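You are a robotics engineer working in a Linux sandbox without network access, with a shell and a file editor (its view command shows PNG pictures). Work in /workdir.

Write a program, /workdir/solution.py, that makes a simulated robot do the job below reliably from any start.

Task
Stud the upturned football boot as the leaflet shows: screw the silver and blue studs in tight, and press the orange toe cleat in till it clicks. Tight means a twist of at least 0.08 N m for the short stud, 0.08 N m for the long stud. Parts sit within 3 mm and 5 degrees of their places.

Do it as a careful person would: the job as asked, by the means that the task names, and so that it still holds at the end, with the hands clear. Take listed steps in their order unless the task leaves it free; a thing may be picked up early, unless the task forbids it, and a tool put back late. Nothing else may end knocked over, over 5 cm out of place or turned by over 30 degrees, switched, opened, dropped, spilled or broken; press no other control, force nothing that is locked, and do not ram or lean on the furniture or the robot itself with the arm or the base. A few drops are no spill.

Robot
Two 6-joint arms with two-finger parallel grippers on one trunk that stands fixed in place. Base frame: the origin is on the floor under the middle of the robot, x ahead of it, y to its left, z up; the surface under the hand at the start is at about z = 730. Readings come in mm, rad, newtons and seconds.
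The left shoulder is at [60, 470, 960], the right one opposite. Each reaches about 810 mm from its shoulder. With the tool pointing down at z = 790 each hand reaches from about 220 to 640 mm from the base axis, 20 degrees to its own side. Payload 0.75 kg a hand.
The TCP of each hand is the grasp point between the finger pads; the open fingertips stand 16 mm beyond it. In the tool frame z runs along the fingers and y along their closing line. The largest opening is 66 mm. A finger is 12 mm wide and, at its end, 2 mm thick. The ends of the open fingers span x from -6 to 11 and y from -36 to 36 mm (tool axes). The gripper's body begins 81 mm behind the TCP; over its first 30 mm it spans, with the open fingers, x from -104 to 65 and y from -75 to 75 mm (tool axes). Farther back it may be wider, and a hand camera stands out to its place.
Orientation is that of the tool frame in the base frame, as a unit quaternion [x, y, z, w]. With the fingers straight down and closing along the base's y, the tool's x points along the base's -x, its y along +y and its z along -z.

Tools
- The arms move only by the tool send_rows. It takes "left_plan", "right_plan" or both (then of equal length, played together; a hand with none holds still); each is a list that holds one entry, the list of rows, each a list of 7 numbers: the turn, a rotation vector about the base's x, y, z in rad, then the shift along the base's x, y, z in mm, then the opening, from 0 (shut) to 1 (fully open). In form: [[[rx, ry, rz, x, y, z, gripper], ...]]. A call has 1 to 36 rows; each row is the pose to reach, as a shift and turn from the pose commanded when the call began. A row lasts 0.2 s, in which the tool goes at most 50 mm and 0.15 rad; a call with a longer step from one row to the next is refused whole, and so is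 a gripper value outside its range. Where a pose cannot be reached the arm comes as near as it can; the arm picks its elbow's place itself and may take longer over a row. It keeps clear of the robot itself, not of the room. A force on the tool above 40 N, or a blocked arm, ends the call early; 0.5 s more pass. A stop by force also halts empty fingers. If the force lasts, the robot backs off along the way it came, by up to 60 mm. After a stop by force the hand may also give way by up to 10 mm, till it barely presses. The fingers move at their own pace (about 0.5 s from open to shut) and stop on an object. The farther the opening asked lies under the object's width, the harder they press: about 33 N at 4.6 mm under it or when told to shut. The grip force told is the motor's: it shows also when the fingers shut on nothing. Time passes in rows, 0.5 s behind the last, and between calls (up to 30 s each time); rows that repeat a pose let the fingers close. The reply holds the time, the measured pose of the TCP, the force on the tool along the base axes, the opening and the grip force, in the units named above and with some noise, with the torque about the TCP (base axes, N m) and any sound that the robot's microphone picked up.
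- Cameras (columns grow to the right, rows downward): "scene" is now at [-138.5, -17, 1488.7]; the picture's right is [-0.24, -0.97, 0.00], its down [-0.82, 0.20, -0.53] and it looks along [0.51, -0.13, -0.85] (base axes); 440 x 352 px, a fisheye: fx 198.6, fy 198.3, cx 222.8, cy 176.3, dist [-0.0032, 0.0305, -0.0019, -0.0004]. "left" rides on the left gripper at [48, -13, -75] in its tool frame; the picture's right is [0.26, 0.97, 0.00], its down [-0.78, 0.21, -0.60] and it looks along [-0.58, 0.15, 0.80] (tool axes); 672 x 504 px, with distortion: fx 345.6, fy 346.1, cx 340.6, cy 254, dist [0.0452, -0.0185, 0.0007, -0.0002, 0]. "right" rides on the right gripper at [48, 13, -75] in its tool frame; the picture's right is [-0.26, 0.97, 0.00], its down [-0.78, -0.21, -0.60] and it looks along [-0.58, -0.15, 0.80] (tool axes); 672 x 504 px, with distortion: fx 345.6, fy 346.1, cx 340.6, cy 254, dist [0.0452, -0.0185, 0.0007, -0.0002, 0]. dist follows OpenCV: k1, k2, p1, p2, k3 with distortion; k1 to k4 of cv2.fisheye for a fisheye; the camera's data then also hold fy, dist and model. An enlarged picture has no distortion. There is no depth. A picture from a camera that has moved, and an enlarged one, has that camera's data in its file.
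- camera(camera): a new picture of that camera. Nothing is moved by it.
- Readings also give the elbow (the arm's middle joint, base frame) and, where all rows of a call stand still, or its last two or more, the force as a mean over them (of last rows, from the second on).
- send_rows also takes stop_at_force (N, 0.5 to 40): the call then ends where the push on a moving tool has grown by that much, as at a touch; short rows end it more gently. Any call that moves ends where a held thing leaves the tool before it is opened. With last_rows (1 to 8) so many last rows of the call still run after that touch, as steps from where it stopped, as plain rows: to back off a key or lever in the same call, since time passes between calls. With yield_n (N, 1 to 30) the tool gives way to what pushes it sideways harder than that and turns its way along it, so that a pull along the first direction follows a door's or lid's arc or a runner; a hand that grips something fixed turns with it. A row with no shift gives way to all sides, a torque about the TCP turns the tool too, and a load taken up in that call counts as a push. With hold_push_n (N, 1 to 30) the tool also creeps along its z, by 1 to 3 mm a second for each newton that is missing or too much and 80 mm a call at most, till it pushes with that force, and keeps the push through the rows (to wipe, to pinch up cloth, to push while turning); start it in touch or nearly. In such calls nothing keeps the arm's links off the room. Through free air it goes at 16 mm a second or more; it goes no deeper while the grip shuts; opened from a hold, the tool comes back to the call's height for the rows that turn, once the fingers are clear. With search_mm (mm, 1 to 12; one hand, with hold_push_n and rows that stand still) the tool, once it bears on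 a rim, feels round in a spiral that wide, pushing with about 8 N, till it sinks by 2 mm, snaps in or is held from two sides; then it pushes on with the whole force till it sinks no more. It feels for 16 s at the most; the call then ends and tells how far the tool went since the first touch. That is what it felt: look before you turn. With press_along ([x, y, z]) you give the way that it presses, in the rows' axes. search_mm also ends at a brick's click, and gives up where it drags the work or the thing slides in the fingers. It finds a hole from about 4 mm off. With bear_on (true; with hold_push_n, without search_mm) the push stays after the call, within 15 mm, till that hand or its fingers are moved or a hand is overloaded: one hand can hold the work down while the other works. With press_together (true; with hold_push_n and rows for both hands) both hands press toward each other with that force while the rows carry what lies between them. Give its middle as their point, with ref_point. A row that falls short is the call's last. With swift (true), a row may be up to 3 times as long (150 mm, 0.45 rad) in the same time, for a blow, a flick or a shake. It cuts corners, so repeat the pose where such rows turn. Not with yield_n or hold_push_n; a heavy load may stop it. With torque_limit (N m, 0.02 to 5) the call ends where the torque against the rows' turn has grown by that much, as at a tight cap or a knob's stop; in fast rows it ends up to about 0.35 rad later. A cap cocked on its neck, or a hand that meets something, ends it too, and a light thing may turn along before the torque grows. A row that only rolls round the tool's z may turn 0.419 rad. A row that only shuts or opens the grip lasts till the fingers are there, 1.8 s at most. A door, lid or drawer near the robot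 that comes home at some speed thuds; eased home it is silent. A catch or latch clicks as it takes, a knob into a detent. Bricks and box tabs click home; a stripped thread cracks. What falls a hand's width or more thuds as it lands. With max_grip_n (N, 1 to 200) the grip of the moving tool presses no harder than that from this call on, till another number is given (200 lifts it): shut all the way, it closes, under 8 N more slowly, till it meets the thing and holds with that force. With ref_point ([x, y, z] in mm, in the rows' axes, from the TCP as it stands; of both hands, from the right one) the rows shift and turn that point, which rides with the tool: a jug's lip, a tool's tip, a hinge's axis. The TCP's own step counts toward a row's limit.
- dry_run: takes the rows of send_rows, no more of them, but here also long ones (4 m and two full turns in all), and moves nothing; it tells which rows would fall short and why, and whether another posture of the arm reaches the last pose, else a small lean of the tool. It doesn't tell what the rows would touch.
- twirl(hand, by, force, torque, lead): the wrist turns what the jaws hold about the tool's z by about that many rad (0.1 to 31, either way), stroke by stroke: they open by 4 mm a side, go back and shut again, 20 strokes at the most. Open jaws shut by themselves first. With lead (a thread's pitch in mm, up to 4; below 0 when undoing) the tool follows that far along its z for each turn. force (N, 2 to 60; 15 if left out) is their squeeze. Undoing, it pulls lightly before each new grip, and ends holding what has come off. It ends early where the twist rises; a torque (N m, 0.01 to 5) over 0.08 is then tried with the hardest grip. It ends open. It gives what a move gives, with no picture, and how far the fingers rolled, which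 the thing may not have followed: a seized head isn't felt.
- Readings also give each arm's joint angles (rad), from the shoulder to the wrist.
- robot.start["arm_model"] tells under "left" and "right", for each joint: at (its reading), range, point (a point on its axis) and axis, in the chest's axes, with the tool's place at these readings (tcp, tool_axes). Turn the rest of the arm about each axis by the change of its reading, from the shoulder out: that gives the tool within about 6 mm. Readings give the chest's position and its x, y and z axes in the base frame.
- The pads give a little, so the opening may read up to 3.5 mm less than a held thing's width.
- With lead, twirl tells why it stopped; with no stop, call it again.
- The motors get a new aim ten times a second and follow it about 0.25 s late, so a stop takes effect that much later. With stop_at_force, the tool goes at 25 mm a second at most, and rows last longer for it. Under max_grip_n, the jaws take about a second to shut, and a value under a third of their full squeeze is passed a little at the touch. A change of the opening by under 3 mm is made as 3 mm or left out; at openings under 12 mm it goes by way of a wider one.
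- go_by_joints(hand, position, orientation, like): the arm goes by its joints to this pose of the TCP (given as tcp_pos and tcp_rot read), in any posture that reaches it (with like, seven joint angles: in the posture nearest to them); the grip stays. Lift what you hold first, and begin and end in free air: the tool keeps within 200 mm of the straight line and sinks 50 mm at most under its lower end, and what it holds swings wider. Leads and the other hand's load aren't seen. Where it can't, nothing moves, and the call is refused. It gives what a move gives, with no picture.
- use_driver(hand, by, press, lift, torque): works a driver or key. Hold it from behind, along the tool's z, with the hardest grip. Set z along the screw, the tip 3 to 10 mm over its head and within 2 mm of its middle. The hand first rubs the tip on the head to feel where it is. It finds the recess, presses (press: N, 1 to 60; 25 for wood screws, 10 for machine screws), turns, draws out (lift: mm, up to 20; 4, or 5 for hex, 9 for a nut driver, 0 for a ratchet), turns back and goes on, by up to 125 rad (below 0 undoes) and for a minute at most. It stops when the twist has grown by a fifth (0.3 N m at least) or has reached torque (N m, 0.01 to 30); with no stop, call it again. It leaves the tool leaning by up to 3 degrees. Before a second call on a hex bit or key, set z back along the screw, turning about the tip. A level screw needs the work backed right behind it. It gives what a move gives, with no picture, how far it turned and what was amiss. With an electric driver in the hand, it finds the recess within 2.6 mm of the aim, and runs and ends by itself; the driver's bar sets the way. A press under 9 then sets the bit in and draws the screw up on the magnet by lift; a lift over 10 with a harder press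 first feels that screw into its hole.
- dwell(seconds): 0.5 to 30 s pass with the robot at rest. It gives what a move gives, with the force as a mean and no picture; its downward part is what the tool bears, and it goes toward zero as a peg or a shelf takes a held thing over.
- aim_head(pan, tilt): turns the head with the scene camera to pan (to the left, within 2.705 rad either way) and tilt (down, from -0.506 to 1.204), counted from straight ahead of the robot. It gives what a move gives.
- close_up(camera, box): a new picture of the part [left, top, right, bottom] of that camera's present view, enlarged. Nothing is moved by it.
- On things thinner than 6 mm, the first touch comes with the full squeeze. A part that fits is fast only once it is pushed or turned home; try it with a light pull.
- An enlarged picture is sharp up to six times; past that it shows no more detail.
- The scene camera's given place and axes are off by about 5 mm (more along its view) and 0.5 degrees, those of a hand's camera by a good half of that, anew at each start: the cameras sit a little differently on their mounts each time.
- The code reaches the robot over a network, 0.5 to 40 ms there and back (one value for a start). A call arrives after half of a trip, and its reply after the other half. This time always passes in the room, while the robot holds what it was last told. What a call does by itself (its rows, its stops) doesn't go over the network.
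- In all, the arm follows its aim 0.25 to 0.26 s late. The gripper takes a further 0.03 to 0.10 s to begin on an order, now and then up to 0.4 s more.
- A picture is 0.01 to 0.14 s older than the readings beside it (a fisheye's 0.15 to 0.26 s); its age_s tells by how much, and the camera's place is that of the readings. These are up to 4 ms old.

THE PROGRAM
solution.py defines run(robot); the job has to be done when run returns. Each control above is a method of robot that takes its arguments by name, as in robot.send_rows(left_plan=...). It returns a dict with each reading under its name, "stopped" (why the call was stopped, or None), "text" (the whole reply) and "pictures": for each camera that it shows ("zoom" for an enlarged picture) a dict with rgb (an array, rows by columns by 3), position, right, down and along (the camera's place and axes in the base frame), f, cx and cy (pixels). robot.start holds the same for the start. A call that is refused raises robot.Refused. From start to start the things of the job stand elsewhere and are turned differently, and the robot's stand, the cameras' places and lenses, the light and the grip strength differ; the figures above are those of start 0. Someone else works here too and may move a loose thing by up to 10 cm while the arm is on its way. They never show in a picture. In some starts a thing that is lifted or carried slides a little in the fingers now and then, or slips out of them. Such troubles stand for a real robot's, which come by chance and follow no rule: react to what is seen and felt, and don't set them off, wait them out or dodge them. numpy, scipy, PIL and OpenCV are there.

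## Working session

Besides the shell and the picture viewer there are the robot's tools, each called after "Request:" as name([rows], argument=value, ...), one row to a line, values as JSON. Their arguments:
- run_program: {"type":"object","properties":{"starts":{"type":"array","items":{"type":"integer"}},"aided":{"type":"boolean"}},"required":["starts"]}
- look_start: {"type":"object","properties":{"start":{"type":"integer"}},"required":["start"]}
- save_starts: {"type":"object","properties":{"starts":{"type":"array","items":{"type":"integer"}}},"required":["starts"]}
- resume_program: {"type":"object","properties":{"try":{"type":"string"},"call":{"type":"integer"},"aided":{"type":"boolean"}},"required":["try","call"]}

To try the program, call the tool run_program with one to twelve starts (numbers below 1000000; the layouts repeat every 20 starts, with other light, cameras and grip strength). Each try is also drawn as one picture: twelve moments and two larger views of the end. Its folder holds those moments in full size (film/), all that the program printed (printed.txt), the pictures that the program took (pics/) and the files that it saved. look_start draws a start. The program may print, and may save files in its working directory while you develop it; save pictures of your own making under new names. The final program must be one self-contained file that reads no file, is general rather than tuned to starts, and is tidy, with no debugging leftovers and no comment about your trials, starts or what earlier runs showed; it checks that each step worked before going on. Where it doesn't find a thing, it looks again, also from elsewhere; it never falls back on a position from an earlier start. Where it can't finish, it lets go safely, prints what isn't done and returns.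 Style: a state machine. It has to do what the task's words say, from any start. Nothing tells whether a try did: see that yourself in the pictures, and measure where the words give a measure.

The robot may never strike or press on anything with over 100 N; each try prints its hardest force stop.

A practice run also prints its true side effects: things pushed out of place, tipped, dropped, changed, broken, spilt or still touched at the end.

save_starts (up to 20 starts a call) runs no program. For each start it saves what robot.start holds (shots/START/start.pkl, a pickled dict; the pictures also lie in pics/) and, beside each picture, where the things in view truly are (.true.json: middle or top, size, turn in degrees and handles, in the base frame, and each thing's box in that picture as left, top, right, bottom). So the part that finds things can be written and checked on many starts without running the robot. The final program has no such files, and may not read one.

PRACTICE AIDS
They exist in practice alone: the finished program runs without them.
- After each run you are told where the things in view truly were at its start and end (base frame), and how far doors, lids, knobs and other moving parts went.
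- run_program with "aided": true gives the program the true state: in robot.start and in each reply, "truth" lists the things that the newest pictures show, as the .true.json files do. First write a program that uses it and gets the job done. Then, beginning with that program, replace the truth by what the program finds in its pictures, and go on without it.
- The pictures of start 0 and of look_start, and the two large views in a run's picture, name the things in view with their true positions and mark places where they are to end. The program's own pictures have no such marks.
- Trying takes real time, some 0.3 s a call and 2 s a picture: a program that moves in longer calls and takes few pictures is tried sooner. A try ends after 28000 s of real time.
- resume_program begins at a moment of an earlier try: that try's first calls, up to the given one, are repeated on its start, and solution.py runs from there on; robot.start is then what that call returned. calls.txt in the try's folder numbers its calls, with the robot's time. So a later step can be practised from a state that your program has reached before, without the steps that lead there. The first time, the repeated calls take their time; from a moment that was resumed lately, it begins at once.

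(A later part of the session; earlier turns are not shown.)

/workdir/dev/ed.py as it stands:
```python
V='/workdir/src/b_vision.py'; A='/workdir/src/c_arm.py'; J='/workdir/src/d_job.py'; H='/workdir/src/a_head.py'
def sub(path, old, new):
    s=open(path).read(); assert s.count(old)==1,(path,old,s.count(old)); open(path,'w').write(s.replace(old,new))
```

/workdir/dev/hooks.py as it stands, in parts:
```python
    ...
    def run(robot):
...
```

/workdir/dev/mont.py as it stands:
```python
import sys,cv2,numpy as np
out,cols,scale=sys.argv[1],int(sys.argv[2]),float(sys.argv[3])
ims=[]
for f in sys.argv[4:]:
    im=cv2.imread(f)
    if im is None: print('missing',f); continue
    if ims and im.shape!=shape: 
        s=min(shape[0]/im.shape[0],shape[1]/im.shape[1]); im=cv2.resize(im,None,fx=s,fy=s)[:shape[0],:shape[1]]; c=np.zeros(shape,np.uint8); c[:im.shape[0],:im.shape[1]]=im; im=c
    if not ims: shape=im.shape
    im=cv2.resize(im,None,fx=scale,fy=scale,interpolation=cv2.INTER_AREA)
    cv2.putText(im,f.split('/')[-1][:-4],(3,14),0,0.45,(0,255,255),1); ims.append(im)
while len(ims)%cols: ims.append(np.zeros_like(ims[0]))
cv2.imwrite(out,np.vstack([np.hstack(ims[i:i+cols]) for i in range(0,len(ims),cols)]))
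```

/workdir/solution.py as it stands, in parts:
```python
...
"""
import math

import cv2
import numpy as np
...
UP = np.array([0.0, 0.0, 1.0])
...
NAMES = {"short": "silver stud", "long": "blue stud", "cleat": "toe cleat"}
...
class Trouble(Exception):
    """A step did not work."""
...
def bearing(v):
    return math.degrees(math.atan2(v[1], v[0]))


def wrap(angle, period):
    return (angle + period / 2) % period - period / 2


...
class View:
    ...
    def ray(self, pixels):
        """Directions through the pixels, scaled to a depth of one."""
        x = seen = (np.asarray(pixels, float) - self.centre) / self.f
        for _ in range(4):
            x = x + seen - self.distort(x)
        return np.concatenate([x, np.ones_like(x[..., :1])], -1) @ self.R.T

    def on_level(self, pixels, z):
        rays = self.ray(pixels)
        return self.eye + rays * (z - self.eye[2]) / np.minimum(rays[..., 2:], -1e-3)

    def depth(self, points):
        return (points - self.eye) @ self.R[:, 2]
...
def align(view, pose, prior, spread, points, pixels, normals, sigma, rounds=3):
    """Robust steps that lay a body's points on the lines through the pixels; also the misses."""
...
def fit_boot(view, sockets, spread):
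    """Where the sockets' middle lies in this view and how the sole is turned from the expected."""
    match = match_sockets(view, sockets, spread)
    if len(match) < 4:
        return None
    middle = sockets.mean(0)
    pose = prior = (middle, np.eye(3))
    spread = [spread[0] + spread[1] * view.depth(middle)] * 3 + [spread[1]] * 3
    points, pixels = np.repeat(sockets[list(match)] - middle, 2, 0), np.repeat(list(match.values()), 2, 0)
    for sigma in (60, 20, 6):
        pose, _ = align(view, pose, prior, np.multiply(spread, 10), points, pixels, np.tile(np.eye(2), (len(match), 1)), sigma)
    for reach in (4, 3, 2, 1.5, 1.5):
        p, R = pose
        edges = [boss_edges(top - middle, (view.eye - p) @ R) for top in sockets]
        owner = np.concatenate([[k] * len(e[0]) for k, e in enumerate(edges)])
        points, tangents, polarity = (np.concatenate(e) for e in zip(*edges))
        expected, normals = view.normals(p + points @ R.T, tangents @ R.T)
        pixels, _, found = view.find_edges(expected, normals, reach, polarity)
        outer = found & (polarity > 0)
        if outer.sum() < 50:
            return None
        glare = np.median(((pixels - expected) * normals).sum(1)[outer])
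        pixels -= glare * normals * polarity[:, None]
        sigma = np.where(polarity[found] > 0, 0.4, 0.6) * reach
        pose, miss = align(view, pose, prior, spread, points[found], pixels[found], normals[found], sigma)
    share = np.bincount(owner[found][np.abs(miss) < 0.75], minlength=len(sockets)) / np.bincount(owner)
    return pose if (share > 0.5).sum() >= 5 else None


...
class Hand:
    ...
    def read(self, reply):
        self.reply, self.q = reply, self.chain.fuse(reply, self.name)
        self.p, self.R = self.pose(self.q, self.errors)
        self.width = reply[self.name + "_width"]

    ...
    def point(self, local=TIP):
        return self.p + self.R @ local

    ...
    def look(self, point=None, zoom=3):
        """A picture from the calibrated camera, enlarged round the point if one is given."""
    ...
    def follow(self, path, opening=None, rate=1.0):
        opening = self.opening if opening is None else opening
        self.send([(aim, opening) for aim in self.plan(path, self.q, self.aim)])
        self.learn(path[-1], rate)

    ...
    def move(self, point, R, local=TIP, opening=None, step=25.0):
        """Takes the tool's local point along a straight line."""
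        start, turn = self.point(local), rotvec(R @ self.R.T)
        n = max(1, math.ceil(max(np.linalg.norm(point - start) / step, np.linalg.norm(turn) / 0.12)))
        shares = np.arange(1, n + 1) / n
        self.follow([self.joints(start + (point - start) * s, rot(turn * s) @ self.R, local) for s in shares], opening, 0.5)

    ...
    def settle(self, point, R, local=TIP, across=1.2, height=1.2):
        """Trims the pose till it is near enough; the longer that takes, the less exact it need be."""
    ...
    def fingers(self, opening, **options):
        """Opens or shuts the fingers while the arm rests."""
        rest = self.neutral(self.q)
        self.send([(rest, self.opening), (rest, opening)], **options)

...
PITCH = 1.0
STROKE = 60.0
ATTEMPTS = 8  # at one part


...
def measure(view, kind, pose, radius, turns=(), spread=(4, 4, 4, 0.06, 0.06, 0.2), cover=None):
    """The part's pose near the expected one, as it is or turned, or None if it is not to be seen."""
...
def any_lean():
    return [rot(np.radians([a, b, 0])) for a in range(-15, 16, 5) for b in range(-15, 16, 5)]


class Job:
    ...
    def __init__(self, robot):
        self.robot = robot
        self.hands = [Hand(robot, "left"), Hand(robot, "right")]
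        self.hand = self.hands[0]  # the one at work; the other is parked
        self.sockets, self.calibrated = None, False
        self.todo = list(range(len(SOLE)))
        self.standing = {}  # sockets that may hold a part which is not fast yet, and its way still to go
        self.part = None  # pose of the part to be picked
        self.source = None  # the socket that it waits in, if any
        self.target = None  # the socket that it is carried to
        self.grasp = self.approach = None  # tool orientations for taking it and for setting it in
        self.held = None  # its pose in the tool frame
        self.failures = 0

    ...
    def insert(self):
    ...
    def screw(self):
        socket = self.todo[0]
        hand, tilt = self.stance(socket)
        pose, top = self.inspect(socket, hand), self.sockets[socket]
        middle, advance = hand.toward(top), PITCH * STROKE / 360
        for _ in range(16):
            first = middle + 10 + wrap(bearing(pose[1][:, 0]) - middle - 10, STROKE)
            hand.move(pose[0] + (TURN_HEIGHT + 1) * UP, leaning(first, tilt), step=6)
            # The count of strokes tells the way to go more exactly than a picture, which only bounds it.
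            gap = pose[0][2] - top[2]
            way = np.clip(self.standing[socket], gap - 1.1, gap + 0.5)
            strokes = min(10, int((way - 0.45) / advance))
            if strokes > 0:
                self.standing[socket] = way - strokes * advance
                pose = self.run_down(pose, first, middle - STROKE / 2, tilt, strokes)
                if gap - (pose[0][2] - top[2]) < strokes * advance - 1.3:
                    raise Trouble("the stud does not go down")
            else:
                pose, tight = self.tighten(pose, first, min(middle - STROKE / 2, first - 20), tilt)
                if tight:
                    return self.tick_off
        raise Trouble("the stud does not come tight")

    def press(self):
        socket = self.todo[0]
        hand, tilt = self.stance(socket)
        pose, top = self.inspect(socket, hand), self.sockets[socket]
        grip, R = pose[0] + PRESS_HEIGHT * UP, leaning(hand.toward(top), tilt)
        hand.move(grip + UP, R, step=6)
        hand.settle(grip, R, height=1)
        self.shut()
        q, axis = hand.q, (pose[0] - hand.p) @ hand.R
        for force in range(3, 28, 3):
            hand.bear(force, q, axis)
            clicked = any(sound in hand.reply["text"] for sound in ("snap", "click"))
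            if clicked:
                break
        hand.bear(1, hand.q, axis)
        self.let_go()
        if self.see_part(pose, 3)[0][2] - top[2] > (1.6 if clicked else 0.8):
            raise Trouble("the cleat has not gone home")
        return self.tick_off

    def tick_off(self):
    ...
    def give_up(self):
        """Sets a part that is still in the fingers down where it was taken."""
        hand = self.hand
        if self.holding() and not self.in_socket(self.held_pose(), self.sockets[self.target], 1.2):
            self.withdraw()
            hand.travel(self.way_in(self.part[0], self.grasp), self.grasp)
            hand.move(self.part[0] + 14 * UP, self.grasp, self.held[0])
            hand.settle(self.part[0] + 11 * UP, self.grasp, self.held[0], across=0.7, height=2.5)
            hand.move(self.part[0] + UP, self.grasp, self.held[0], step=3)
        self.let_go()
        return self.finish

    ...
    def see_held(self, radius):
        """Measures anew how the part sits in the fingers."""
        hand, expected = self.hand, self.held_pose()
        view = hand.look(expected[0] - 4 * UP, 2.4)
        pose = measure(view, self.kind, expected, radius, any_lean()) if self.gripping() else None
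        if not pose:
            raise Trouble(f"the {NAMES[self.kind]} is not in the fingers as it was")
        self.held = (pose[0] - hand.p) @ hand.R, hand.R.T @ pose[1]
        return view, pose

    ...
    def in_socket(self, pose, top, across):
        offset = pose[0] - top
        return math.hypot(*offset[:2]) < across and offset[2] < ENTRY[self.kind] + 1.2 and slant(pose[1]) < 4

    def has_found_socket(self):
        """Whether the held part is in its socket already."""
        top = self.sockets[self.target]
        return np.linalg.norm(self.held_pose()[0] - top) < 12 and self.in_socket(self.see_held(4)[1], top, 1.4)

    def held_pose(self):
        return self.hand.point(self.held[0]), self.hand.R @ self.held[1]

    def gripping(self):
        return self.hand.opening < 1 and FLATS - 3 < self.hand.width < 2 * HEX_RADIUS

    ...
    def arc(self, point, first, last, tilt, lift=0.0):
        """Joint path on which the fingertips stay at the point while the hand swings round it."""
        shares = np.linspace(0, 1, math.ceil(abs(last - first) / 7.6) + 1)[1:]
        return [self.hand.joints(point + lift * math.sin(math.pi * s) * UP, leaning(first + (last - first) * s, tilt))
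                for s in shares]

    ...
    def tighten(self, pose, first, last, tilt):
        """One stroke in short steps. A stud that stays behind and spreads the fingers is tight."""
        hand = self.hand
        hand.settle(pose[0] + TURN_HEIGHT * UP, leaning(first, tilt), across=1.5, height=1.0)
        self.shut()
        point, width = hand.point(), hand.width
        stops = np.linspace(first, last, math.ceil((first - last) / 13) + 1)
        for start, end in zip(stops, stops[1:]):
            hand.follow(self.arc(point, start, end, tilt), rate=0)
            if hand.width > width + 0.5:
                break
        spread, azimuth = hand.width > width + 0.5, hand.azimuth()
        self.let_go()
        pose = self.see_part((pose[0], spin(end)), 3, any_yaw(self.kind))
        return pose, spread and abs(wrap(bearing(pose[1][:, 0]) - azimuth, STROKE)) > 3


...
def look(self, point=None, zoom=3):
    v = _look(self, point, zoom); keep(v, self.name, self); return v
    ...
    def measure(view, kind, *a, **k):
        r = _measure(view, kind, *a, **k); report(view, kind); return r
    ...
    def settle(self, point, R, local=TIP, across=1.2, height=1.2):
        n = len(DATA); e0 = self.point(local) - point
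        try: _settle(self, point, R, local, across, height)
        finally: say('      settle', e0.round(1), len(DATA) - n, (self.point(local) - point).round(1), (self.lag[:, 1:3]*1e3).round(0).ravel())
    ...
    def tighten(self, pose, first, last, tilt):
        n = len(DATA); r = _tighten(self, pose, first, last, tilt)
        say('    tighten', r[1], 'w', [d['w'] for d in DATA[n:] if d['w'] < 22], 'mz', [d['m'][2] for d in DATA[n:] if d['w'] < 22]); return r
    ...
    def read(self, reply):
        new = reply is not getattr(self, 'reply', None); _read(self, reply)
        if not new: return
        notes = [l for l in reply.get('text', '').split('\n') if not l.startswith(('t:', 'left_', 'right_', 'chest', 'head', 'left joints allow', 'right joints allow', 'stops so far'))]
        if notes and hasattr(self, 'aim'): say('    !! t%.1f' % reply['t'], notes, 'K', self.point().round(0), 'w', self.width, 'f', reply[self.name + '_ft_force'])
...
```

```bash
cd /workdir; python - <<'E'
import sys; sys.path.insert(0,'dev')
from ed import *
sub(H,"import math\n","import math\nfrom contextlib import suppress\n")
sub(J,"""        hand, expected = self.hand, self.held_pose()
        view = hand.look(expected[0] - 4 * UP, 2.4)
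        pose = measure(view, self.kind, expected, radius, any_lean()) if self.gripping() else None
""","""        hand = self.hand
        view = hand.look(self.held_pose()[0] - 4 * UP, 2.4)
        pose = measure(view, self.kind, self.held_pose(), radius, any_lean()) if self.gripping() else None
""")
sub(J,"""            hand.settle(self.part[0] + 11 * UP, self.grasp, self.held[0], across=0.7, height=2.5)
            hand.move(self.part[0] + UP, self.grasp, self.held[0], step=3)
""","""            with suppress(Trouble):  # from this low it may be let go even if it misses its hole
                hand.settle(self.part[0] + 11 * UP, self.grasp, self.held[0], across=0.7, height=2.5)
                hand.move(self.part[0] + UP, self.grasp, self.held[0], step=3)
""")
sub(J,'''        """Whether the held part is in its socket already."""
        top = self.sockets[self.target]
        return np.linalg.norm(self.held_pose()[0] - top) < 12 and self.in_socket(self.see_held(4)[1], top, 1.4)
''','''        """Whether the held part is seen to be in its socket already."""
        top = self.sockets[self.target]
        with suppress(Trouble):
            return np.linalg.norm(self.held_pose()[0] - top) < 12 and self.in_socket(self.see_held(4)[1], top, 1.4)
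        return False
''')
E
dev/mk; wc -l solution.py; python -m pyflakes solution.py 2>&1 | head; grep -n 'open(\|pickle\|truth\|imwrite' solution.py; awk 'length>125' solution.py; tail -5 solution.py; md5sum solution.py
```

```text
1198 solution.py
python3.13: No module named pyflakes
        pose, _ = align(view, pose, prior, np.multiply(spread, 10), points, pixels, np.tile(np.eye(2), (len(match), 1)), sigma)
        return pose, spread and abs(wrap(bearing(pose[1][:, 0]) - azimuth, STROKE)) > 3


def run(robot):
    Job(robot).run()
8b7d9765b7e32de5d19ca9b6c23052dd  solution.py
```

```bash
cd /workdir; python - <<'E'
import sys; sys.path.insert(0,'dev')
from ed import *
sub(V,"""    for sigma in (60, 20, 6):
        pose, _ = align(view, pose, prior, np.multiply(spread, 10), points, pixels, np.tile(np.eye(2), (len(match), 1)), sigma)
""","""    normals = np.tile(np.eye(2), (len(match), 1))
    for sigma in (60, 20, 6):
        pose, _ = align(view, pose, prior, np.multiply(spread, 10), points, pixels, normals, sigma)
""")
E
dev/mk; python - <<'E'
import ast,re
s=open('/workdir/solution.py').read(); t=ast.parse(s)
names=[n.name for n in ast.walk(t) if isinstance(n,(ast.FunctionDef,ast.ClassDef))]+[x.id for n in ast.walk(t) if isinstance(n,ast.Assign) for y in n.targets for x in ast.walk(y) if isinstance(x,ast.Name) and x.id.isupper()]
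print('unused:',[n for n in set(names) if len(re.findall(r'\b'+n+r'\b',s))<2])
E
md5sum solution.py
```

```text
unused: ['on_level']
b34988a117700d60c538e1fc5acdd9e2  solution.py
```

Request:
run_program(starts=[520012,531433,542854,553275,564696,575117,586538,597959,608380,619801,620222,631643], aided=false)

```text
start 520012: the program ran to its end; ended at 1547 s after 843 calls; force stops 0; side effects: none; picture: runs/027_start520012/film.png
truly, at the start (base frame, mm): long stud middle [509.0, -215.0, 757.0], turned -90.0 degrees; long stud middle [557.0, -215.0, 757.0], turned -90.0 degrees; toe cleat middle [605.0, -215.0, 753.0], turned -90.0 degrees; brown tin middle [322.0, 770.0, 740.0], turned -105.0 degrees; brush middle [257.0, 675.0, 741.0], turned 2.0 degrees; laces middle [382.0, 675.0, 739.0], turned -2.0 degrees; black tin middle [232.0, 770.0, 740.0], turned -87.0 degrees; wipes middle [422.0, 770.0, 740.0], turned 3.0 degrees; eraser middle [492.0, 685.0, 739.0], turned -86.0 degrees
truly, at the end (base frame, mm): short stud middle [586.0, -52.0, 862.0], turned -111.0 degrees; short stud middle [530.0, 0.0, 862.0], turned -111.0 degrees; toe cleat middle [553.0, -93.0, 861.0], turned -54.0 degrees; flaking footbed middle [597.0, -530.0, 732.0], turned 0.0 degrees; laces middle [382.0, 675.0, 739.0], turned -2.0 degrees; brush middle [257.0, 675.0, 741.0], turned 2.0 degrees
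The boot is studded.

start 531433: the program ran to its end; ended at 1617 s after 953 calls; force stops 0; side effects: none; picture: runs/027_start531433/film.png
truly, at the start (base frame, mm): short stud middle [485.0, 255.0, 754.0], turned -90.0 degrees; short stud middle [533.0, 255.0, 754.0], turned -90.0 degrees; short stud middle [581.0, 255.0, 754.0], turned -90.0 degrees; short stud middle [629.0, 255.0, 754.0], turned -90.0 degrees; new footbed middle [572.0, -760.0, 748.0], turned 0.0 degrees; flaking footbed middle [597.0, -530.0, 732.0], turned 0.0 degrees
truly, at the end (base frame, mm): short stud middle [586.0, -52.0, 862.0], turned -125.0 degrees; short stud middle [530.0, 0.0, 862.0], turned -95.0 degrees; toe cleat middle [553.0, -93.0, 861.0], turned -97.0 degrees; flaking footbed middle [597.0, -530.0, 732.0], turned 0.0 degrees; laces middle [382.0, 675.0, 739.0], turned -2.0 degrees; brush middle [257.0, 675.0, 741.0], turned 2.0 degrees
screw: the blue stud is not where it was
The boot is studded.

start 542854: the program ran to its end; ended at 1563 s after 847 calls; force stops 0; side effects: none; picture: runs/027_start542854/film.png
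truly, at the start (base frame, mm): short stud middle [485.0, 255.0, 754.0], turned -90.0 degrees; long stud middle [509.0, -215.0, 757.0], turned -90.0 degrees; long stud middle [557.0, -215.0, 757.0], turned -90.0 degrees; toe cleat middle [605.0, -215.0, 753.0], turned -90.0 degrees; brown tin middle [322.0, 770.0, 740.0], turned -105.0 degrees; brush middle [257.0, 675.0, 741.0], turned 2.0 degrees; laces middle [382.0, 675.0, 739.0], turned -2.0 degrees; black tin middle [232.0, 770.0, 740.0], turned -87.0 degrees; wipes middle [422.0, 770.0, 740.0], turned 3.0 degrees; eraser middle [492.0, 685.0, 739.0], turned -86.0 degrees
truly, at the end (base frame, mm): short stud middle [586.0, -52.0, 862.0], turned -111.0 degrees; short stud middle [530.0, 0.0, 862.0], turned -126.0 degrees; toe cleat middle [553.0, -93.0, 861.0], turned -54.0 degrees; flaking footbed middle [597.0, -530.0, 732.0], turned 0.0 degrees; laces middle [382.0, 675.0, 739.0], turned -2.0 degrees; brush middle [257.0, 675.0, 741.0], turned 2.0 degrees
The boot is studded.

start 553275: the program ran to its end; ended at 1552 s after 844 calls; force stops 0; side effects: none; picture: runs/027_start553275/film.png
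truly, at the start (base frame, mm): short stud middle [485.0, 255.0, 754.0], turned -90.0 degrees; short stud middle [533.0, 255.0, 754.0], turned -90.0 degrees; short stud middle [581.0, 255.0, 754.0], turned -90.0 degrees; short stud middle [629.0, 255.0, 754.0], turned -90.0 degrees; long stud middle [509.0, -215.0, 757.0], turned -90.0 degrees; long stud middle [557.0, -215.0, 757.0], turned -90.0 degrees; toe cleat middle [605.0, -215.0, 753.0], turned -90.0 degrees
truly, at the end (base frame, mm): short stud middle [586.0, -52.0, 862.0], turned -157.0 degrees; short stud middle [530.0, 0.0, 862.0], turned -127.0 degrees; toe cleat middle [553.0, -93.0, 861.0], turned -128.0 degrees; flaking footbed middle [597.0, -530.0, 732.0], turned 0.0 degrees; laces middle [382.0, 675.0, 739.0], turned -2.0 degrees; brush middle [257.0, 675.0, 741.0], turned 2.0 degrees
The boot is studded.

start 564696: the program ran to its end; ended at 1540 s after 859 calls; force stops 0; side effects: none; picture: runs/027_start564696/film.png
truly, at the start (base frame, mm): long stud middle [509.0, -215.0, 757.0], turned -90.0 degrees; long stud middle [557.0, -215.0, 757.0], turned -90.0 degrees; toe cleat middle [605.0, -215.0, 753.0], turned -90.0 degrees; brown tin middle [322.0, 770.0, 740.0], turned -105.0 degrees; brush middle [257.0, 675.0, 741.0], turned 2.0 degrees; black tin middle [232.0, 770.0, 740.0], turned -87.0 degrees; laces middle [382.0, 675.0, 739.0], turned -2.0 degrees; wipes middle [422.0, 770.0, 740.0], turned 3.0 degrees; eraser middle [492.0, 685.0, 739.0], turned -86.0 degrees
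truly, at the end (base frame, mm): short stud middle [586.0, -52.0, 862.0], turned -111.0 degrees; short stud middle [530.0, 0.0, 862.0], turned -126.0 degrees; toe cleat middle [553.0, -93.0, 861.0], turned -127.0 degrees; flaking footbed middle [597.0, -530.0, 732.0], turned 0.0 degrees; laces middle [382.0, 675.0, 739.0], turned -2.0 degrees; brush middle [257.0, 675.0, 741.0], turned 2.0 degrees
The boot is studded.

start 575117: the program ran to its end; ended at 1621 s after 972 calls; force stops 0; side effects: none; picture: runs/027_start575117/film.png
truly, at the start (base frame, mm): short stud middle [485.0, 255.0, 754.0], turned -90.0 degrees; short stud middle [533.0, 255.0, 754.0], turned -90.0 degrees; short stud middle [581.0, 255.0, 754.0], turned -90.0 degrees; short stud middle [629.0, 255.0, 754.0], turned -90.0 degrees; long stud middle [509.0, -215.0, 757.0], turned -90.0 degrees; long stud middle [557.0, -215.0, 757.0], turned -90.0 degrees; toe cleat middle [605.0, -215.0, 753.0], turned -90.0 degrees
truly, at the end (base frame, mm): short stud middle [586.0, -52.0, 862.0], turned -95.0 degrees; short stud middle [530.0, 0.0, 862.0], turned -97.0 degrees; toe cleat middle [553.0, -93.0, 861.0], turned -96.0 degrees; flaking footbed middle [597.0, -530.0, 732.0], turned 0.0 degrees; laces middle [382.0, 675.0, 739.0], turned -2.0 degrees; brush middle [257.0, 675.0, 741.0], turned 2.0 degrees
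The boot is studded.

start 586538: the program ran to its end; ended at 1498 s after 795 calls; force stops 0; side effects: none; picture: runs/027_start586538/film.png
truly, at the start (base frame, mm): short stud middle [485.0, 255.0, 754.0], turned -90.0 degrees; short stud middle [533.0, 255.0, 754.0], turned -90.0 degrees; short stud middle [581.0, 255.0, 754.0], turned -90.0 degrees; short stud middle [629.0, 255.0, 754.0], turned -90.0 degrees; long stud middle [509.0, -215.0, 757.0], turned -90.0 degrees; long stud middle [557.0, -215.0, 757.0], turned -90.0 degrees; toe cleat middle [605.0, -215.0, 753.0], turned -90.0 degrees
truly, at the end (base frame, mm): short stud middle [586.0, -52.0, 862.0], turned -125.0 degrees; short stud middle [530.0, 0.0, 862.0], turned -95.0 degrees; toe cleat middle [553.0, -93.0, 861.0], turned -95.0 degrees; flaking footbed middle [597.0, -530.0, 732.0], turned 0.0 degrees; laces middle [382.0, 675.0, 739.0], turned -2.0 degrees; brush middle [257.0, 675.0, 741.0], turned 2.0 degrees
The boot is studded.

start 597959: the program ran to its end; ended at 1591 s after 918 calls; force stops 1, the hardest at 40 N; side effects: none; picture: runs/027_start597959/film.png
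truly, at the start (base frame, mm): short stud middle [485.0, 255.0, 754.0], turned -90.0 degrees; short stud middle [533.0, 255.0, 754.0], turned -90.0 degrees; short stud middle [581.0, 255.0, 754.0], turned -90.0 degrees; short stud middle [629.0, 255.0, 754.0], turned -90.0 degrees; long stud middle [509.0, -215.0, 757.0], turned -90.0 degrees; long stud middle [557.0, -215.0, 757.0], turned -90.0 degrees; toe cleat middle [605.0, -215.0, 753.0], turned -90.0 degrees
truly, at the end (base frame, mm): short stud middle [586.0, -52.0, 862.0], turned -96.0 degrees; short stud middle [530.0, 0.0, 862.0], turned -96.0 degrees; toe cleat middle [553.0, -93.0, 861.0], turned -48.0 degrees; flaking footbed middle [597.0, -530.0, 732.0], turned 0.0 degrees; laces middle [382.0, 675.0, 739.0], turned -2.0 degrees; brush middle [257.0, 675.0, 741.0], turned 2.0 degrees
insert: stopped in row 5 (left hand): the force on the tool passed its limit at 40 N (the readings are from after the stop); the commanded pose is now the measured one
The boot is studded.

start 608380: the program ran to its end; ended at 1586 s after 882 calls; force stops 0; side effects: none; picture: runs/027_start608380/film.png
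truly, at the start (base frame, mm): long stud middle [509.0, -215.0, 757.0], turned -90.0 degrees; long stud middle [557.0, -215.0, 757.0], turned -90.0 degrees; toe cleat middle [605.0, -215.0, 753.0], turned -90.0 degrees; brown tin middle [322.0, 770.0, 740.0], turned -105.0 degrees; brush middle [257.0, 675.0, 741.0], turned 2.0 degrees; laces middle [382.0, 675.0, 739.0], turned -2.0 degrees; black tin middle [232.0, 770.0, 740.0], turned -87.0 degrees; wipes middle [422.0, 770.0, 740.0], turned 3.0 degrees; eraser middle [492.0, 685.0, 739.0], turned -86.0 degrees
truly, at the end (base frame, mm): short stud middle [586.0, -52.0, 862.0], turned -96.0 degrees; short stud middle [530.0, 0.0, 862.0], turned -127.0 degrees; toe cleat middle [553.0, -93.0, 861.0], turned -56.0 degrees; flaking footbed middle [597.0, -530.0, 732.0], turned 0.0 degrees; laces middle [382.0, 675.0, 739.0], turned -2.0 degrees; brush middle [257.0, 675.0, 741.0], turned 2.0 degrees
The boot is studded.

start 619801: the program ran to its end; ended at 1514 s after 842 calls; force stops 0; side effects: none; picture: runs/027_start619801/film.png
truly, at the start (base frame, mm): short stud middle [485.0, 255.0, 754.0], turned -90.0 degrees; short stud middle [533.0, 255.0, 754.0], turned -90.0 degrees; short stud middle [581.0, 255.0, 754.0], turned -90.0 degrees; short stud middle [629.0, 255.0, 754.0], turned -90.0 degrees; long stud middle [509.0, -215.0, 757.0], turned -90.0 degrees; long stud middle [557.0, -215.0, 757.0], turned -90.0 degrees; toe cleat middle [605.0, -215.0, 753.0], turned -90.0 degrees
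truly, at the end (base frame, mm): short stud middle [586.0, -52.0, 862.0], turned -110.0 degrees; short stud middle [530.0, 0.0, 862.0], turned -126.0 degrees; toe cleat middle [553.0, -93.0, 861.0], turned -57.0 degrees; flaking footbed middle [597.0, -530.0, 732.0], turned 0.0 degrees; laces middle [382.0, 675.0, 739.0], turned -2.0 degrees; brush middle [257.0, 675.0, 741.0], turned 2.0 degrees
screw: the fingers shut to 19.4 mm, not on the silver stud
The boot is studded.

start 620222: the program ran to its end; ended at 1539 s after 863 calls; force stops 0; side effects: none; picture: runs/027_start620222/film.png
truly, at the start (base frame, mm): short stud middle [485.0, 255.0, 754.0], turned -90.0 degrees; short stud middle [533.0, 255.0, 754.0], turned -90.0 degrees; short stud middle [581.0, 255.0, 754.0], turned -90.0 degrees; short stud middle [629.0, 255.0, 754.0], turned -90.0 degrees; long stud middle [509.0, -215.0, 757.0], turned -90.0 degrees; long stud middle [557.0, -215.0, 757.0], turned -90.0 degrees; toe cleat middle [605.0, -215.0, 753.0], turned -90.0 degrees
truly, at the end (base frame, mm): short stud middle [586.0, -52.0, 862.0], turned -96.0 degrees; short stud middle [530.0, 0.0, 862.0], turned -140.0 degrees; toe cleat middle [553.0, -93.0, 861.0], turned -54.0 degrees; flaking footbed middle [597.0, -530.0, 732.0], turned 0.0 degrees; laces middle [382.0, 675.0, 739.0], turned -2.0 degrees; brush middle [257.0, 675.0, 741.0], turned 2.0 degrees
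The boot is studded.

start 631643: the program ran to its end; ended at 1526 s after 835 calls; force stops 0; side effects: none; picture: runs/027_start631643/film.png
truly, at the start (base frame, mm): short stud middle [485.0, 255.0, 754.0], turned -90.0 degrees; short stud middle [533.0, 255.0, 754.0], turned -90.0 degrees; short stud middle [581.0, 255.0, 754.0], turned -90.0 degrees; short stud middle [629.0, 255.0, 754.0], turned -90.0 degrees; new footbed middle [572.0, -760.0, 748.0], turned 0.0 degrees; flaking footbed middle [597.0, -530.0, 732.0], turned 0.0 degrees
truly, at the end (base frame, mm): short stud middle [586.0, -52.0, 862.0], turned -110.0 degrees; short stud middle [530.0, 0.0, 862.0], turned -96.0 degrees; toe cleat middle [553.0, -93.0, 861.0], turned -131.0 degrees; laces middle [382.0, 675.0, 739.0], turned -2.0 degrees; brush middle [257.0, 675.0, 741.0], turned 2.0 degrees; flaking footbed middle [597.0, -530.0, 732.0], turned 0.0 degrees
The boot is studded.
```

```bash
cd /workdir; r=runs/027_start531433; ls $r; ls $r/film; ls $r/pics | wc -l; ls $r/pics | tail -8; head -5 $r/calls.txt; tail -12 $r/calls.txt | cut -c1-250; grep -n 'go_by_joints' $r/calls.txt | tail -12 | cut -c1-120
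```

```text
calls.txt
film
film.png
pics
printed.txt
solution.py
00_0s.png
01_53s.png
02_93s.png
03_151s.png
04_257s.png
05_399s.png
06_553s.png
07_762s.png
08_944s.png
09_1166s.png
10_1361s.png
11_1617s.png
314
986_zoom.json
986_zoom.png
991_zoom.json
991_zoom.png
996_zoom.json
996_zoom.png
999_zoom.json
999_zoom.png
1 1.5 s go_by_joints
2 3.5 s go_by_joints
3 4.8 s aim_head
4 4.9 s close_up
5 8.1 s send_rows
942 1604.9 s send_rows
943 1606.0 s send_rows
944 1607.2 s send_rows
945 1608.3 s send_rows
946 1609.4 s send_rows
947 1610.5 s send_rows
948 1611.7 s send_rows
949 1612.7 s dwell
950 1612.7 s close_up
951 1613.9 s send_rows
952 1615.1 s send_rows
953 1616.5 s go_by_joints
296:296 536.0 s go_by_joints
414:414 767.4 s go_by_joints
451:451 808.1 s go_by_joints
525:525 996.6 s go_by_joints
566:566 1040.5 s go_by_joints
733:733 1297.3 s go_by_joints
736:736 1299.2 s go_by_joints
773:773 1340.0 s go_by_joints
879:879 1544.4 s go_by_joints
892:892 1558.2 s go_by_joints
895:895 1560.0 s go_by_joints
953:953 1616.5 s go_by_joints
```

```bash
cd /workdir; r=runs/027_start531433; sed -n 690,745p $r/calls.txt | tr '\n' ';'; echo; python - <<'E'
import os,re
r='/workdir/runs/027_start531433'
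calls=[l.split() for l in open(r+'/calls.txt')]
pc=[c for c in calls if c[3] in('close_up','camera')]
fs=sorted((f for f in os.listdir(r+'/pics') if f.endswith('png')),key=lambda f:int(f.split('_')[0]))
print(len(pc),len(fs),fs[:6])
for c,f in list(zip(pc[::-1],fs[::-1]))[::-1]:
    if 690<int(c[0])<780: print(c,f)
E
```

```text
690 1253.4 s send_rows;691 1254.1 s send_rows;692 1255.2 s send_rows;693 1256.2 s send_rows;694 1257.1 s send_rows;695 1258.1 s send_rows;696 1259.0 s send_rows;697 1259.9 s send_rows;698 1261.1 s send_rows;699 1262.1 s dwell;700 1262.1 s close_up;701 1264.8 s send_rows;702 1265.9 s send_rows;703 1266.8 s send_rows;704 1267.8 s send_rows;705 1268.7 s send_rows;706 1269.6 s send_rows;707 1270.6 s send_rows;708 1271.7 s send_rows;709 1272.7 s dwell;710 1272.8 s close_up;711 1275.3 s send_rows;712 1276.0 s send_rows;713 1276.8 s send_rows;714 1277.9 s send_rows;715 1278.8 s send_rows;716 1279.8 s send_rows;717 1280.7 s send_rows;718 1281.8 s send_rows;719 1282.8 s send_rows;720 1283.9 s send_rows;721 1285.0 s dwell;722 1285.0 s close_up;723 1287.5 s send_rows;724 1288.2 s send_rows;725 1289.4 s send_rows;726 1290.3 s send_rows;727 1291.2 s send_rows;728 1292.4 s send_rows;729 1293.4 s dwell;730 1293.4 s close_up;731 1294.7 s send_rows;732 1295.9 s send_rows;733 1297.3 s go_by_joints;734 1298.3 s aim_head;735 1298.4 s close_up;736 1299.2 s go_by_joints;737 1301.7 s send_rows;738 1302.7 s dwell;739 1302.8 s camera;740 1303.8 s dwell;741 1303.9 s close_up;742 1307.8 s send_rows;743 1309.5 s send_rows;744 1310.6 s dwell;745 1310.6 s close_up;
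154 157 ['000_scene.png', '000_left.png', '000_right.png', '004_zoom.png', '008_left.png', '011_left.png']
['700', '1262.1', 's', 'close_up'] 759_zoom.png
['710', '1272.8', 's', 'close_up'] 769_zoom.png
['722', '1285.0', 's', 'close_up'] 781_zoom.png
['730', '1293.4', 's', 'close_up'] 790_zoom.png
['735', '1298.4', 's', 'close_up'] 795_zoom.png
['739', '1302.8', 's', 'camera'] 799_right.png
['741', '1303.9', 's', 'close_up'] 801_zoom.png
['745', '1310.6', 's', 'close_up'] 805_zoom.png
['748', '1312.6', 's', 'close_up'] 808_zoom.png
['754', '1318.3', 's', 'close_up'] 814_zoom.png
['758', '1324.5', 's', 'close_up'] 818_zoom.png
['762', '1328.1', 's', 'close_up'] 822_zoom.png
['767', '1333.2', 's', 'close_up'] 827_zoom.png
['770', '1335.8', 's', 'close_up'] 830_zoom.png
['777', '1344.8', 's', 'close_up'] 837_zoom.png
```

```bash
cd /workdir; r=runs/027_start531433; sed -n 773,935p $r/calls.txt | grep -v send_rows | tr '\n' ';'; echo; ls $r/pics | grep png | sort -n | tail -32 | tr '\n' ' '; python - <<'E'
import os,subprocess
r='/workdir/runs/027_start531433'
calls=[l.split() for l in open(r+'/calls.txt')]
pc=[c for c in calls if c[3] in('close_up','camera')]
fs=sorted((f for f in os.listdir(r+'/pics') if f.endswith('png')),key=lambda f:int(f.split('_')[0]))
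sel=[r+'/pics/'+f for c,f in list(zip(pc[::-1],fs[::-1]))[::-1] if 773<int(c[0])<892]
print(len(sel)); subprocess.run(['python','dev/mont.py','/tmp/m.png','4','0.5']+sel)
E
```

```text
773 1340.0 s go_by_joints;776 1344.8 s dwell;777 1344.8 s close_up;789 1396.7 s dwell;790 1396.8 s close_up;802 1448.6 s dwell;803 1448.6 s close_up;811 1476.4 s dwell;812 1476.4 s close_up;822 1486.1 s dwell;823 1486.1 s close_up;833 1497.5 s dwell;834 1497.5 s close_up;844 1508.6 s dwell;845 1508.7 s close_up;854 1519.2 s dwell;855 1519.3 s close_up;864 1529.8 s dwell;865 1529.8 s close_up;874 1540.3 s dwell;875 1540.3 s close_up;879 1544.4 s go_by_joints;882 1548.3 s dwell;883 1548.3 s close_up;888 1554.3 s dwell;889 1554.3 s close_up;892 1558.2 s go_by_joints;893 1559.2 s aim_head;894 1559.2 s close_up;895 1560.0 s go_by_joints;897 1564.1 s dwell;898 1564.2 s camera;899 1565.2 s dwell;900 1565.3 s close_up;901 1566.3 s dwell;902 1566.4 s close_up;903 1567.5 s dwell;904 1567.5 s close_up;905 1568.6 s dwell;906 1568.6 s close_up;909 1574.8 s dwell;910 1574.9 s close_up;912 1576.7 s dwell;913 1576.7 s close_up;918 1582.2 s dwell;919 1582.2 s close_up;922 1586.9 s dwell;923 1587.0 s close_up;926 1590.3 s dwell;927 1590.3 s close_up;931 1595.2 s dwell;932 1595.3 s close_up;934 1597.7 s dwell;935 1597.7 s close_up;
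814_zoom.png 818_zoom.png 822_zoom.png 827_zoom.png 830_zoom.png 837_zoom.png 851_zoom.png 865_zoom.png 874_zoom.png 885_zoom.png 896_zoom.png 908_zoom.png 918_zoom.png 928_zoom.png 938_zoom.png 946_zoom.png 952_zoom.png 957_zoom.png 961_right.png 963_zoom.png 965_zoom.png 967_zoom.png 969_zoom.png 973_zoom.png 976_zoom.png 982_zoom.png 986_zoom.png 991_zoom.png 996_zoom.png 999_zoom.png 1005_zoom.png 1014_zoom.png 12
```

View /tmp/m.png

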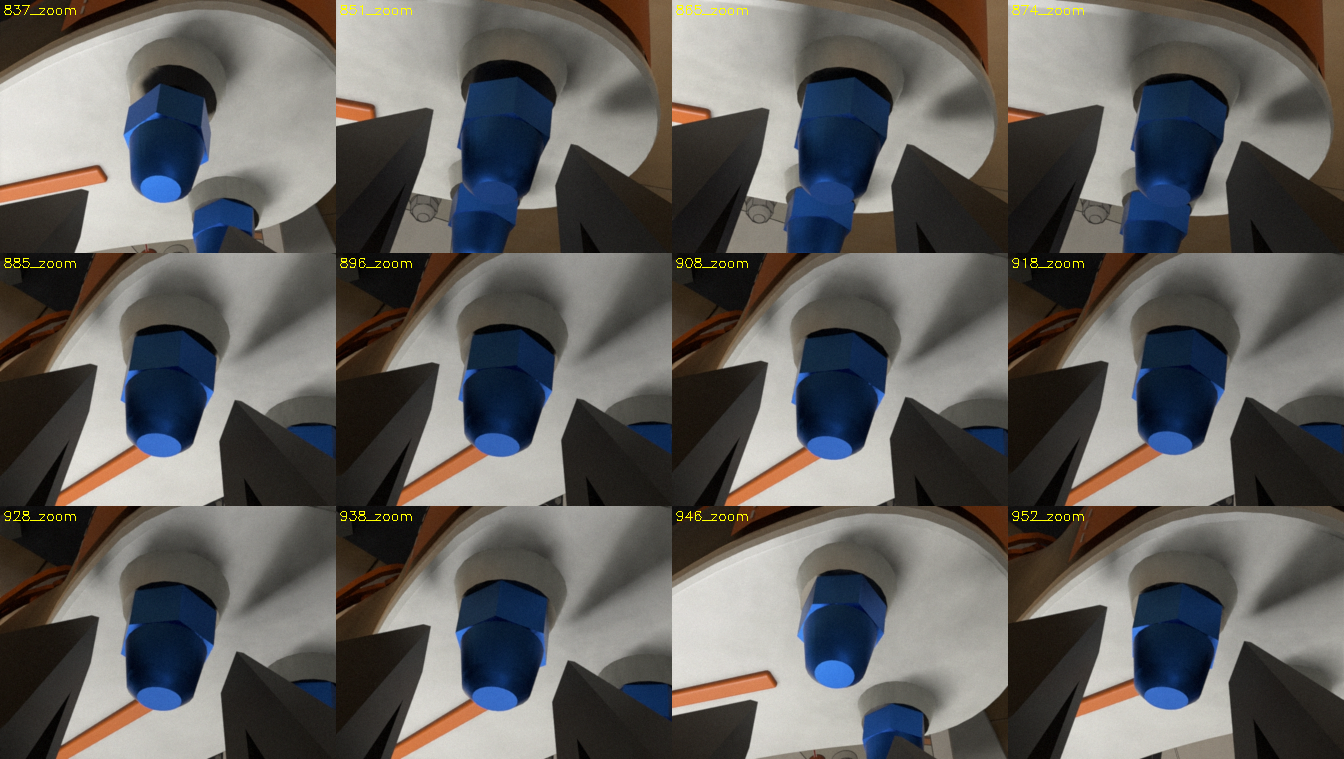

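```bash
cd /workdir; python - <<'E'
import re,glob,numpy as np
last=[max(eval(m)[1:]) for f in glob.glob('runs/02[236]_*/trace.txt') for m in re.findall(r'tighten True w \[.*?\] mz (\[.*?\])',open(f).read())]
print(len(last),np.percentile(last,[0,1,5,50]))
import sys; sys.path.insert(0,'dev')
from ed import *
sub(V,"""    def on_level(self, pixels, z):
        rays = self.ray(pixels)
        return self.eye + rays * (z - self.eye[2]) / np.minimum(rays[..., 2:], -1e-3)

""","")
sub(J,"STROKE = 60.0\n","STROKE = 60.0\nTIGHT = 0.08  # N m\n")
sub(J,'''        """One stroke in short steps. A stud that stays behind and spreads the fingers is tight."""
''','''        """One stroke in short steps; gives the stud's pose and the twist that it has withstood.

        The joints' friction shows in the twist, so it counts only if the stud also stays behind
        the hand and spreads the fingers.
        """
''')
sub(J,"        point, width = hand.point(), hand.width\n","        point, width, twist = hand.point(), hand.width, 0.0\n")
sub(J,"""            hand.follow(self.arc(point, start, end, tilt), rate=0)
""","""            hand.follow(self.arc(point, start, end, tilt), rate=0)
            twist = max(twist, hand.reply[hand.name + "_moment"][2])
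""")
sub(J,"""        return pose, spread and abs(wrap(bearing(pose[1][:, 0]) - azimuth, STROKE)) > 3
""","""        behind = abs(wrap(bearing(pose[1][:, 0]) - azimuth, STROKE)) > 3
        return pose, twist if spread and behind else 0.0
""")
sub(J,"""                pose, tight = self.tighten(pose, first, min(middle - STROKE / 2, first - 20), tilt)
                if tight:
                    return self.tick_off
""","""                pose, twist = self.tighten(pose, first, min(middle - STROKE / 2, first - 20), tilt)
                if twist >= TIGHT:
                    print(f"{NAMES[self.kind]}: tight at {twist:.2f} N m")
                    return self.tick_off
""")
sub(J,"""            raise Trouble("the cleat has not gone home")
""","""            raise Trouble("the cleat has not gone home")
        print(f"{NAMES[self.kind]}: {'clicked' if clicked else 'seen to be'} home")
""")
E
dev/mk; md5sum solution.py; cp solution.py dev/final_candidate.py; sed -n '/def screw/,/def tick_off/p;/def tighten/,$p' solution.py
```

```text
216 [0.19   0.203  0.2375 0.36  ]
a0f2269f93d1327b1c6af7bc9702488e  solution.py
    def screw(self):
        socket = self.todo[0]
        hand, tilt = self.stance(socket)
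        pose, top = self.inspect(socket, hand), self.sockets[socket]
        middle, advance = hand.toward(top), PITCH * STROKE / 360
        for _ in range(16):
            first = middle + 10 + wrap(bearing(pose[1][:, 0]) - middle - 10, STROKE)
            hand.move(pose[0] + (TURN_HEIGHT + 1) * UP, leaning(first, tilt), step=6)
            # The count of strokes tells the way to go more exactly than a picture, which only bounds it.
            gap = pose[0][2] - top[2]
            way = np.clip(self.standing[socket], gap - 1.1, gap + 0.5)
            strokes = min(10, int((way - 0.45) / advance))
            if strokes > 0:
                self.standing[socket] = way - strokes * advance
                pose = self.run_down(pose, first, middle - STROKE / 2, tilt, strokes)
                if gap - (pose[0][2] - top[2]) < strokes * advance - 1.3:
                    raise Trouble("the stud does not go down")
            else:
                pose, twist = self.tighten(pose, first, min(middle - STROKE / 2, first - 20), tilt)
                if twist >= TIGHT:
                    print(f"{NAMES[self.kind]}: tight at {twist:.2f} N m")
                    return self.tick_off
        raise Trouble("the stud does not come tight")

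    def press(self):
        socket = self.todo[0]
        hand, tilt = self.stance(socket)
        pose, top = self.inspect(socket, hand), self.sockets[socket]
        grip, R = pose[0] + PRESS_HEIGHT * UP, leaning(hand.toward(top), tilt)
        hand.move(grip + UP, R, step=6)
        hand.settle(grip, R, height=1)
        self.shut()
        q, axis = hand.q, (pose[0] - hand.p) @ hand.R
        for force in range(3, 28, 3):
            hand.bear(force, q, axis)
            clicked = any(sound in hand.reply["text"] for sound in ("snap", "click"))
            if clicked:
                break
        hand.bear(1, hand.q, axis)
        self.let_go()
        if self.see_part(pose, 3)[0][2] - top[2] > (1.6 if clicked else 0.8):
            raise Trouble("the cleat has not gone home")
        print(f"{NAMES[self.kind]}: {'clicked' if clicked else 'seen to be'} home")
        return self.tick_off

    def tick_off(self):
    def tighten(self, pose, first, last, tilt):
        """One stroke in short steps; gives the stud's pose and the twist that it has withstood.

        The joints' friction shows in the twist, so it counts only if the stud also stays behind
        the hand and spreads the fingers.
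        """
        hand = self.hand
        hand.settle(pose[0] + TURN_HEIGHT * UP, leaning(first, tilt), across=1.5, height=1.0)
        self.shut()
        point, width, twist = hand.point(), hand.width, 0.0
        stops = np.linspace(first, last, math.ceil((first - last) / 13) + 1)
        for start, end in zip(stops, stops[1:]):
            hand.follow(self.arc(point, start, end, tilt), rate=0)
            twist = max(twist, hand.reply[hand.name + "_moment"][2])
            if hand.width > width + 0.5:
                break
        spread, azimuth = hand.width > width + 0.5, hand.azimuth()
        self.let_go()
        pose = self.see_part((pose[0], spin(end)), 3, any_yaw(self.kind))
        behind = abs(wrap(bearing(pose[1][:, 0]) - azimuth, STROKE)) > 3
        return pose, twist if spread and behind else 0.0


def run(robot):
    Job(robot).run()
```

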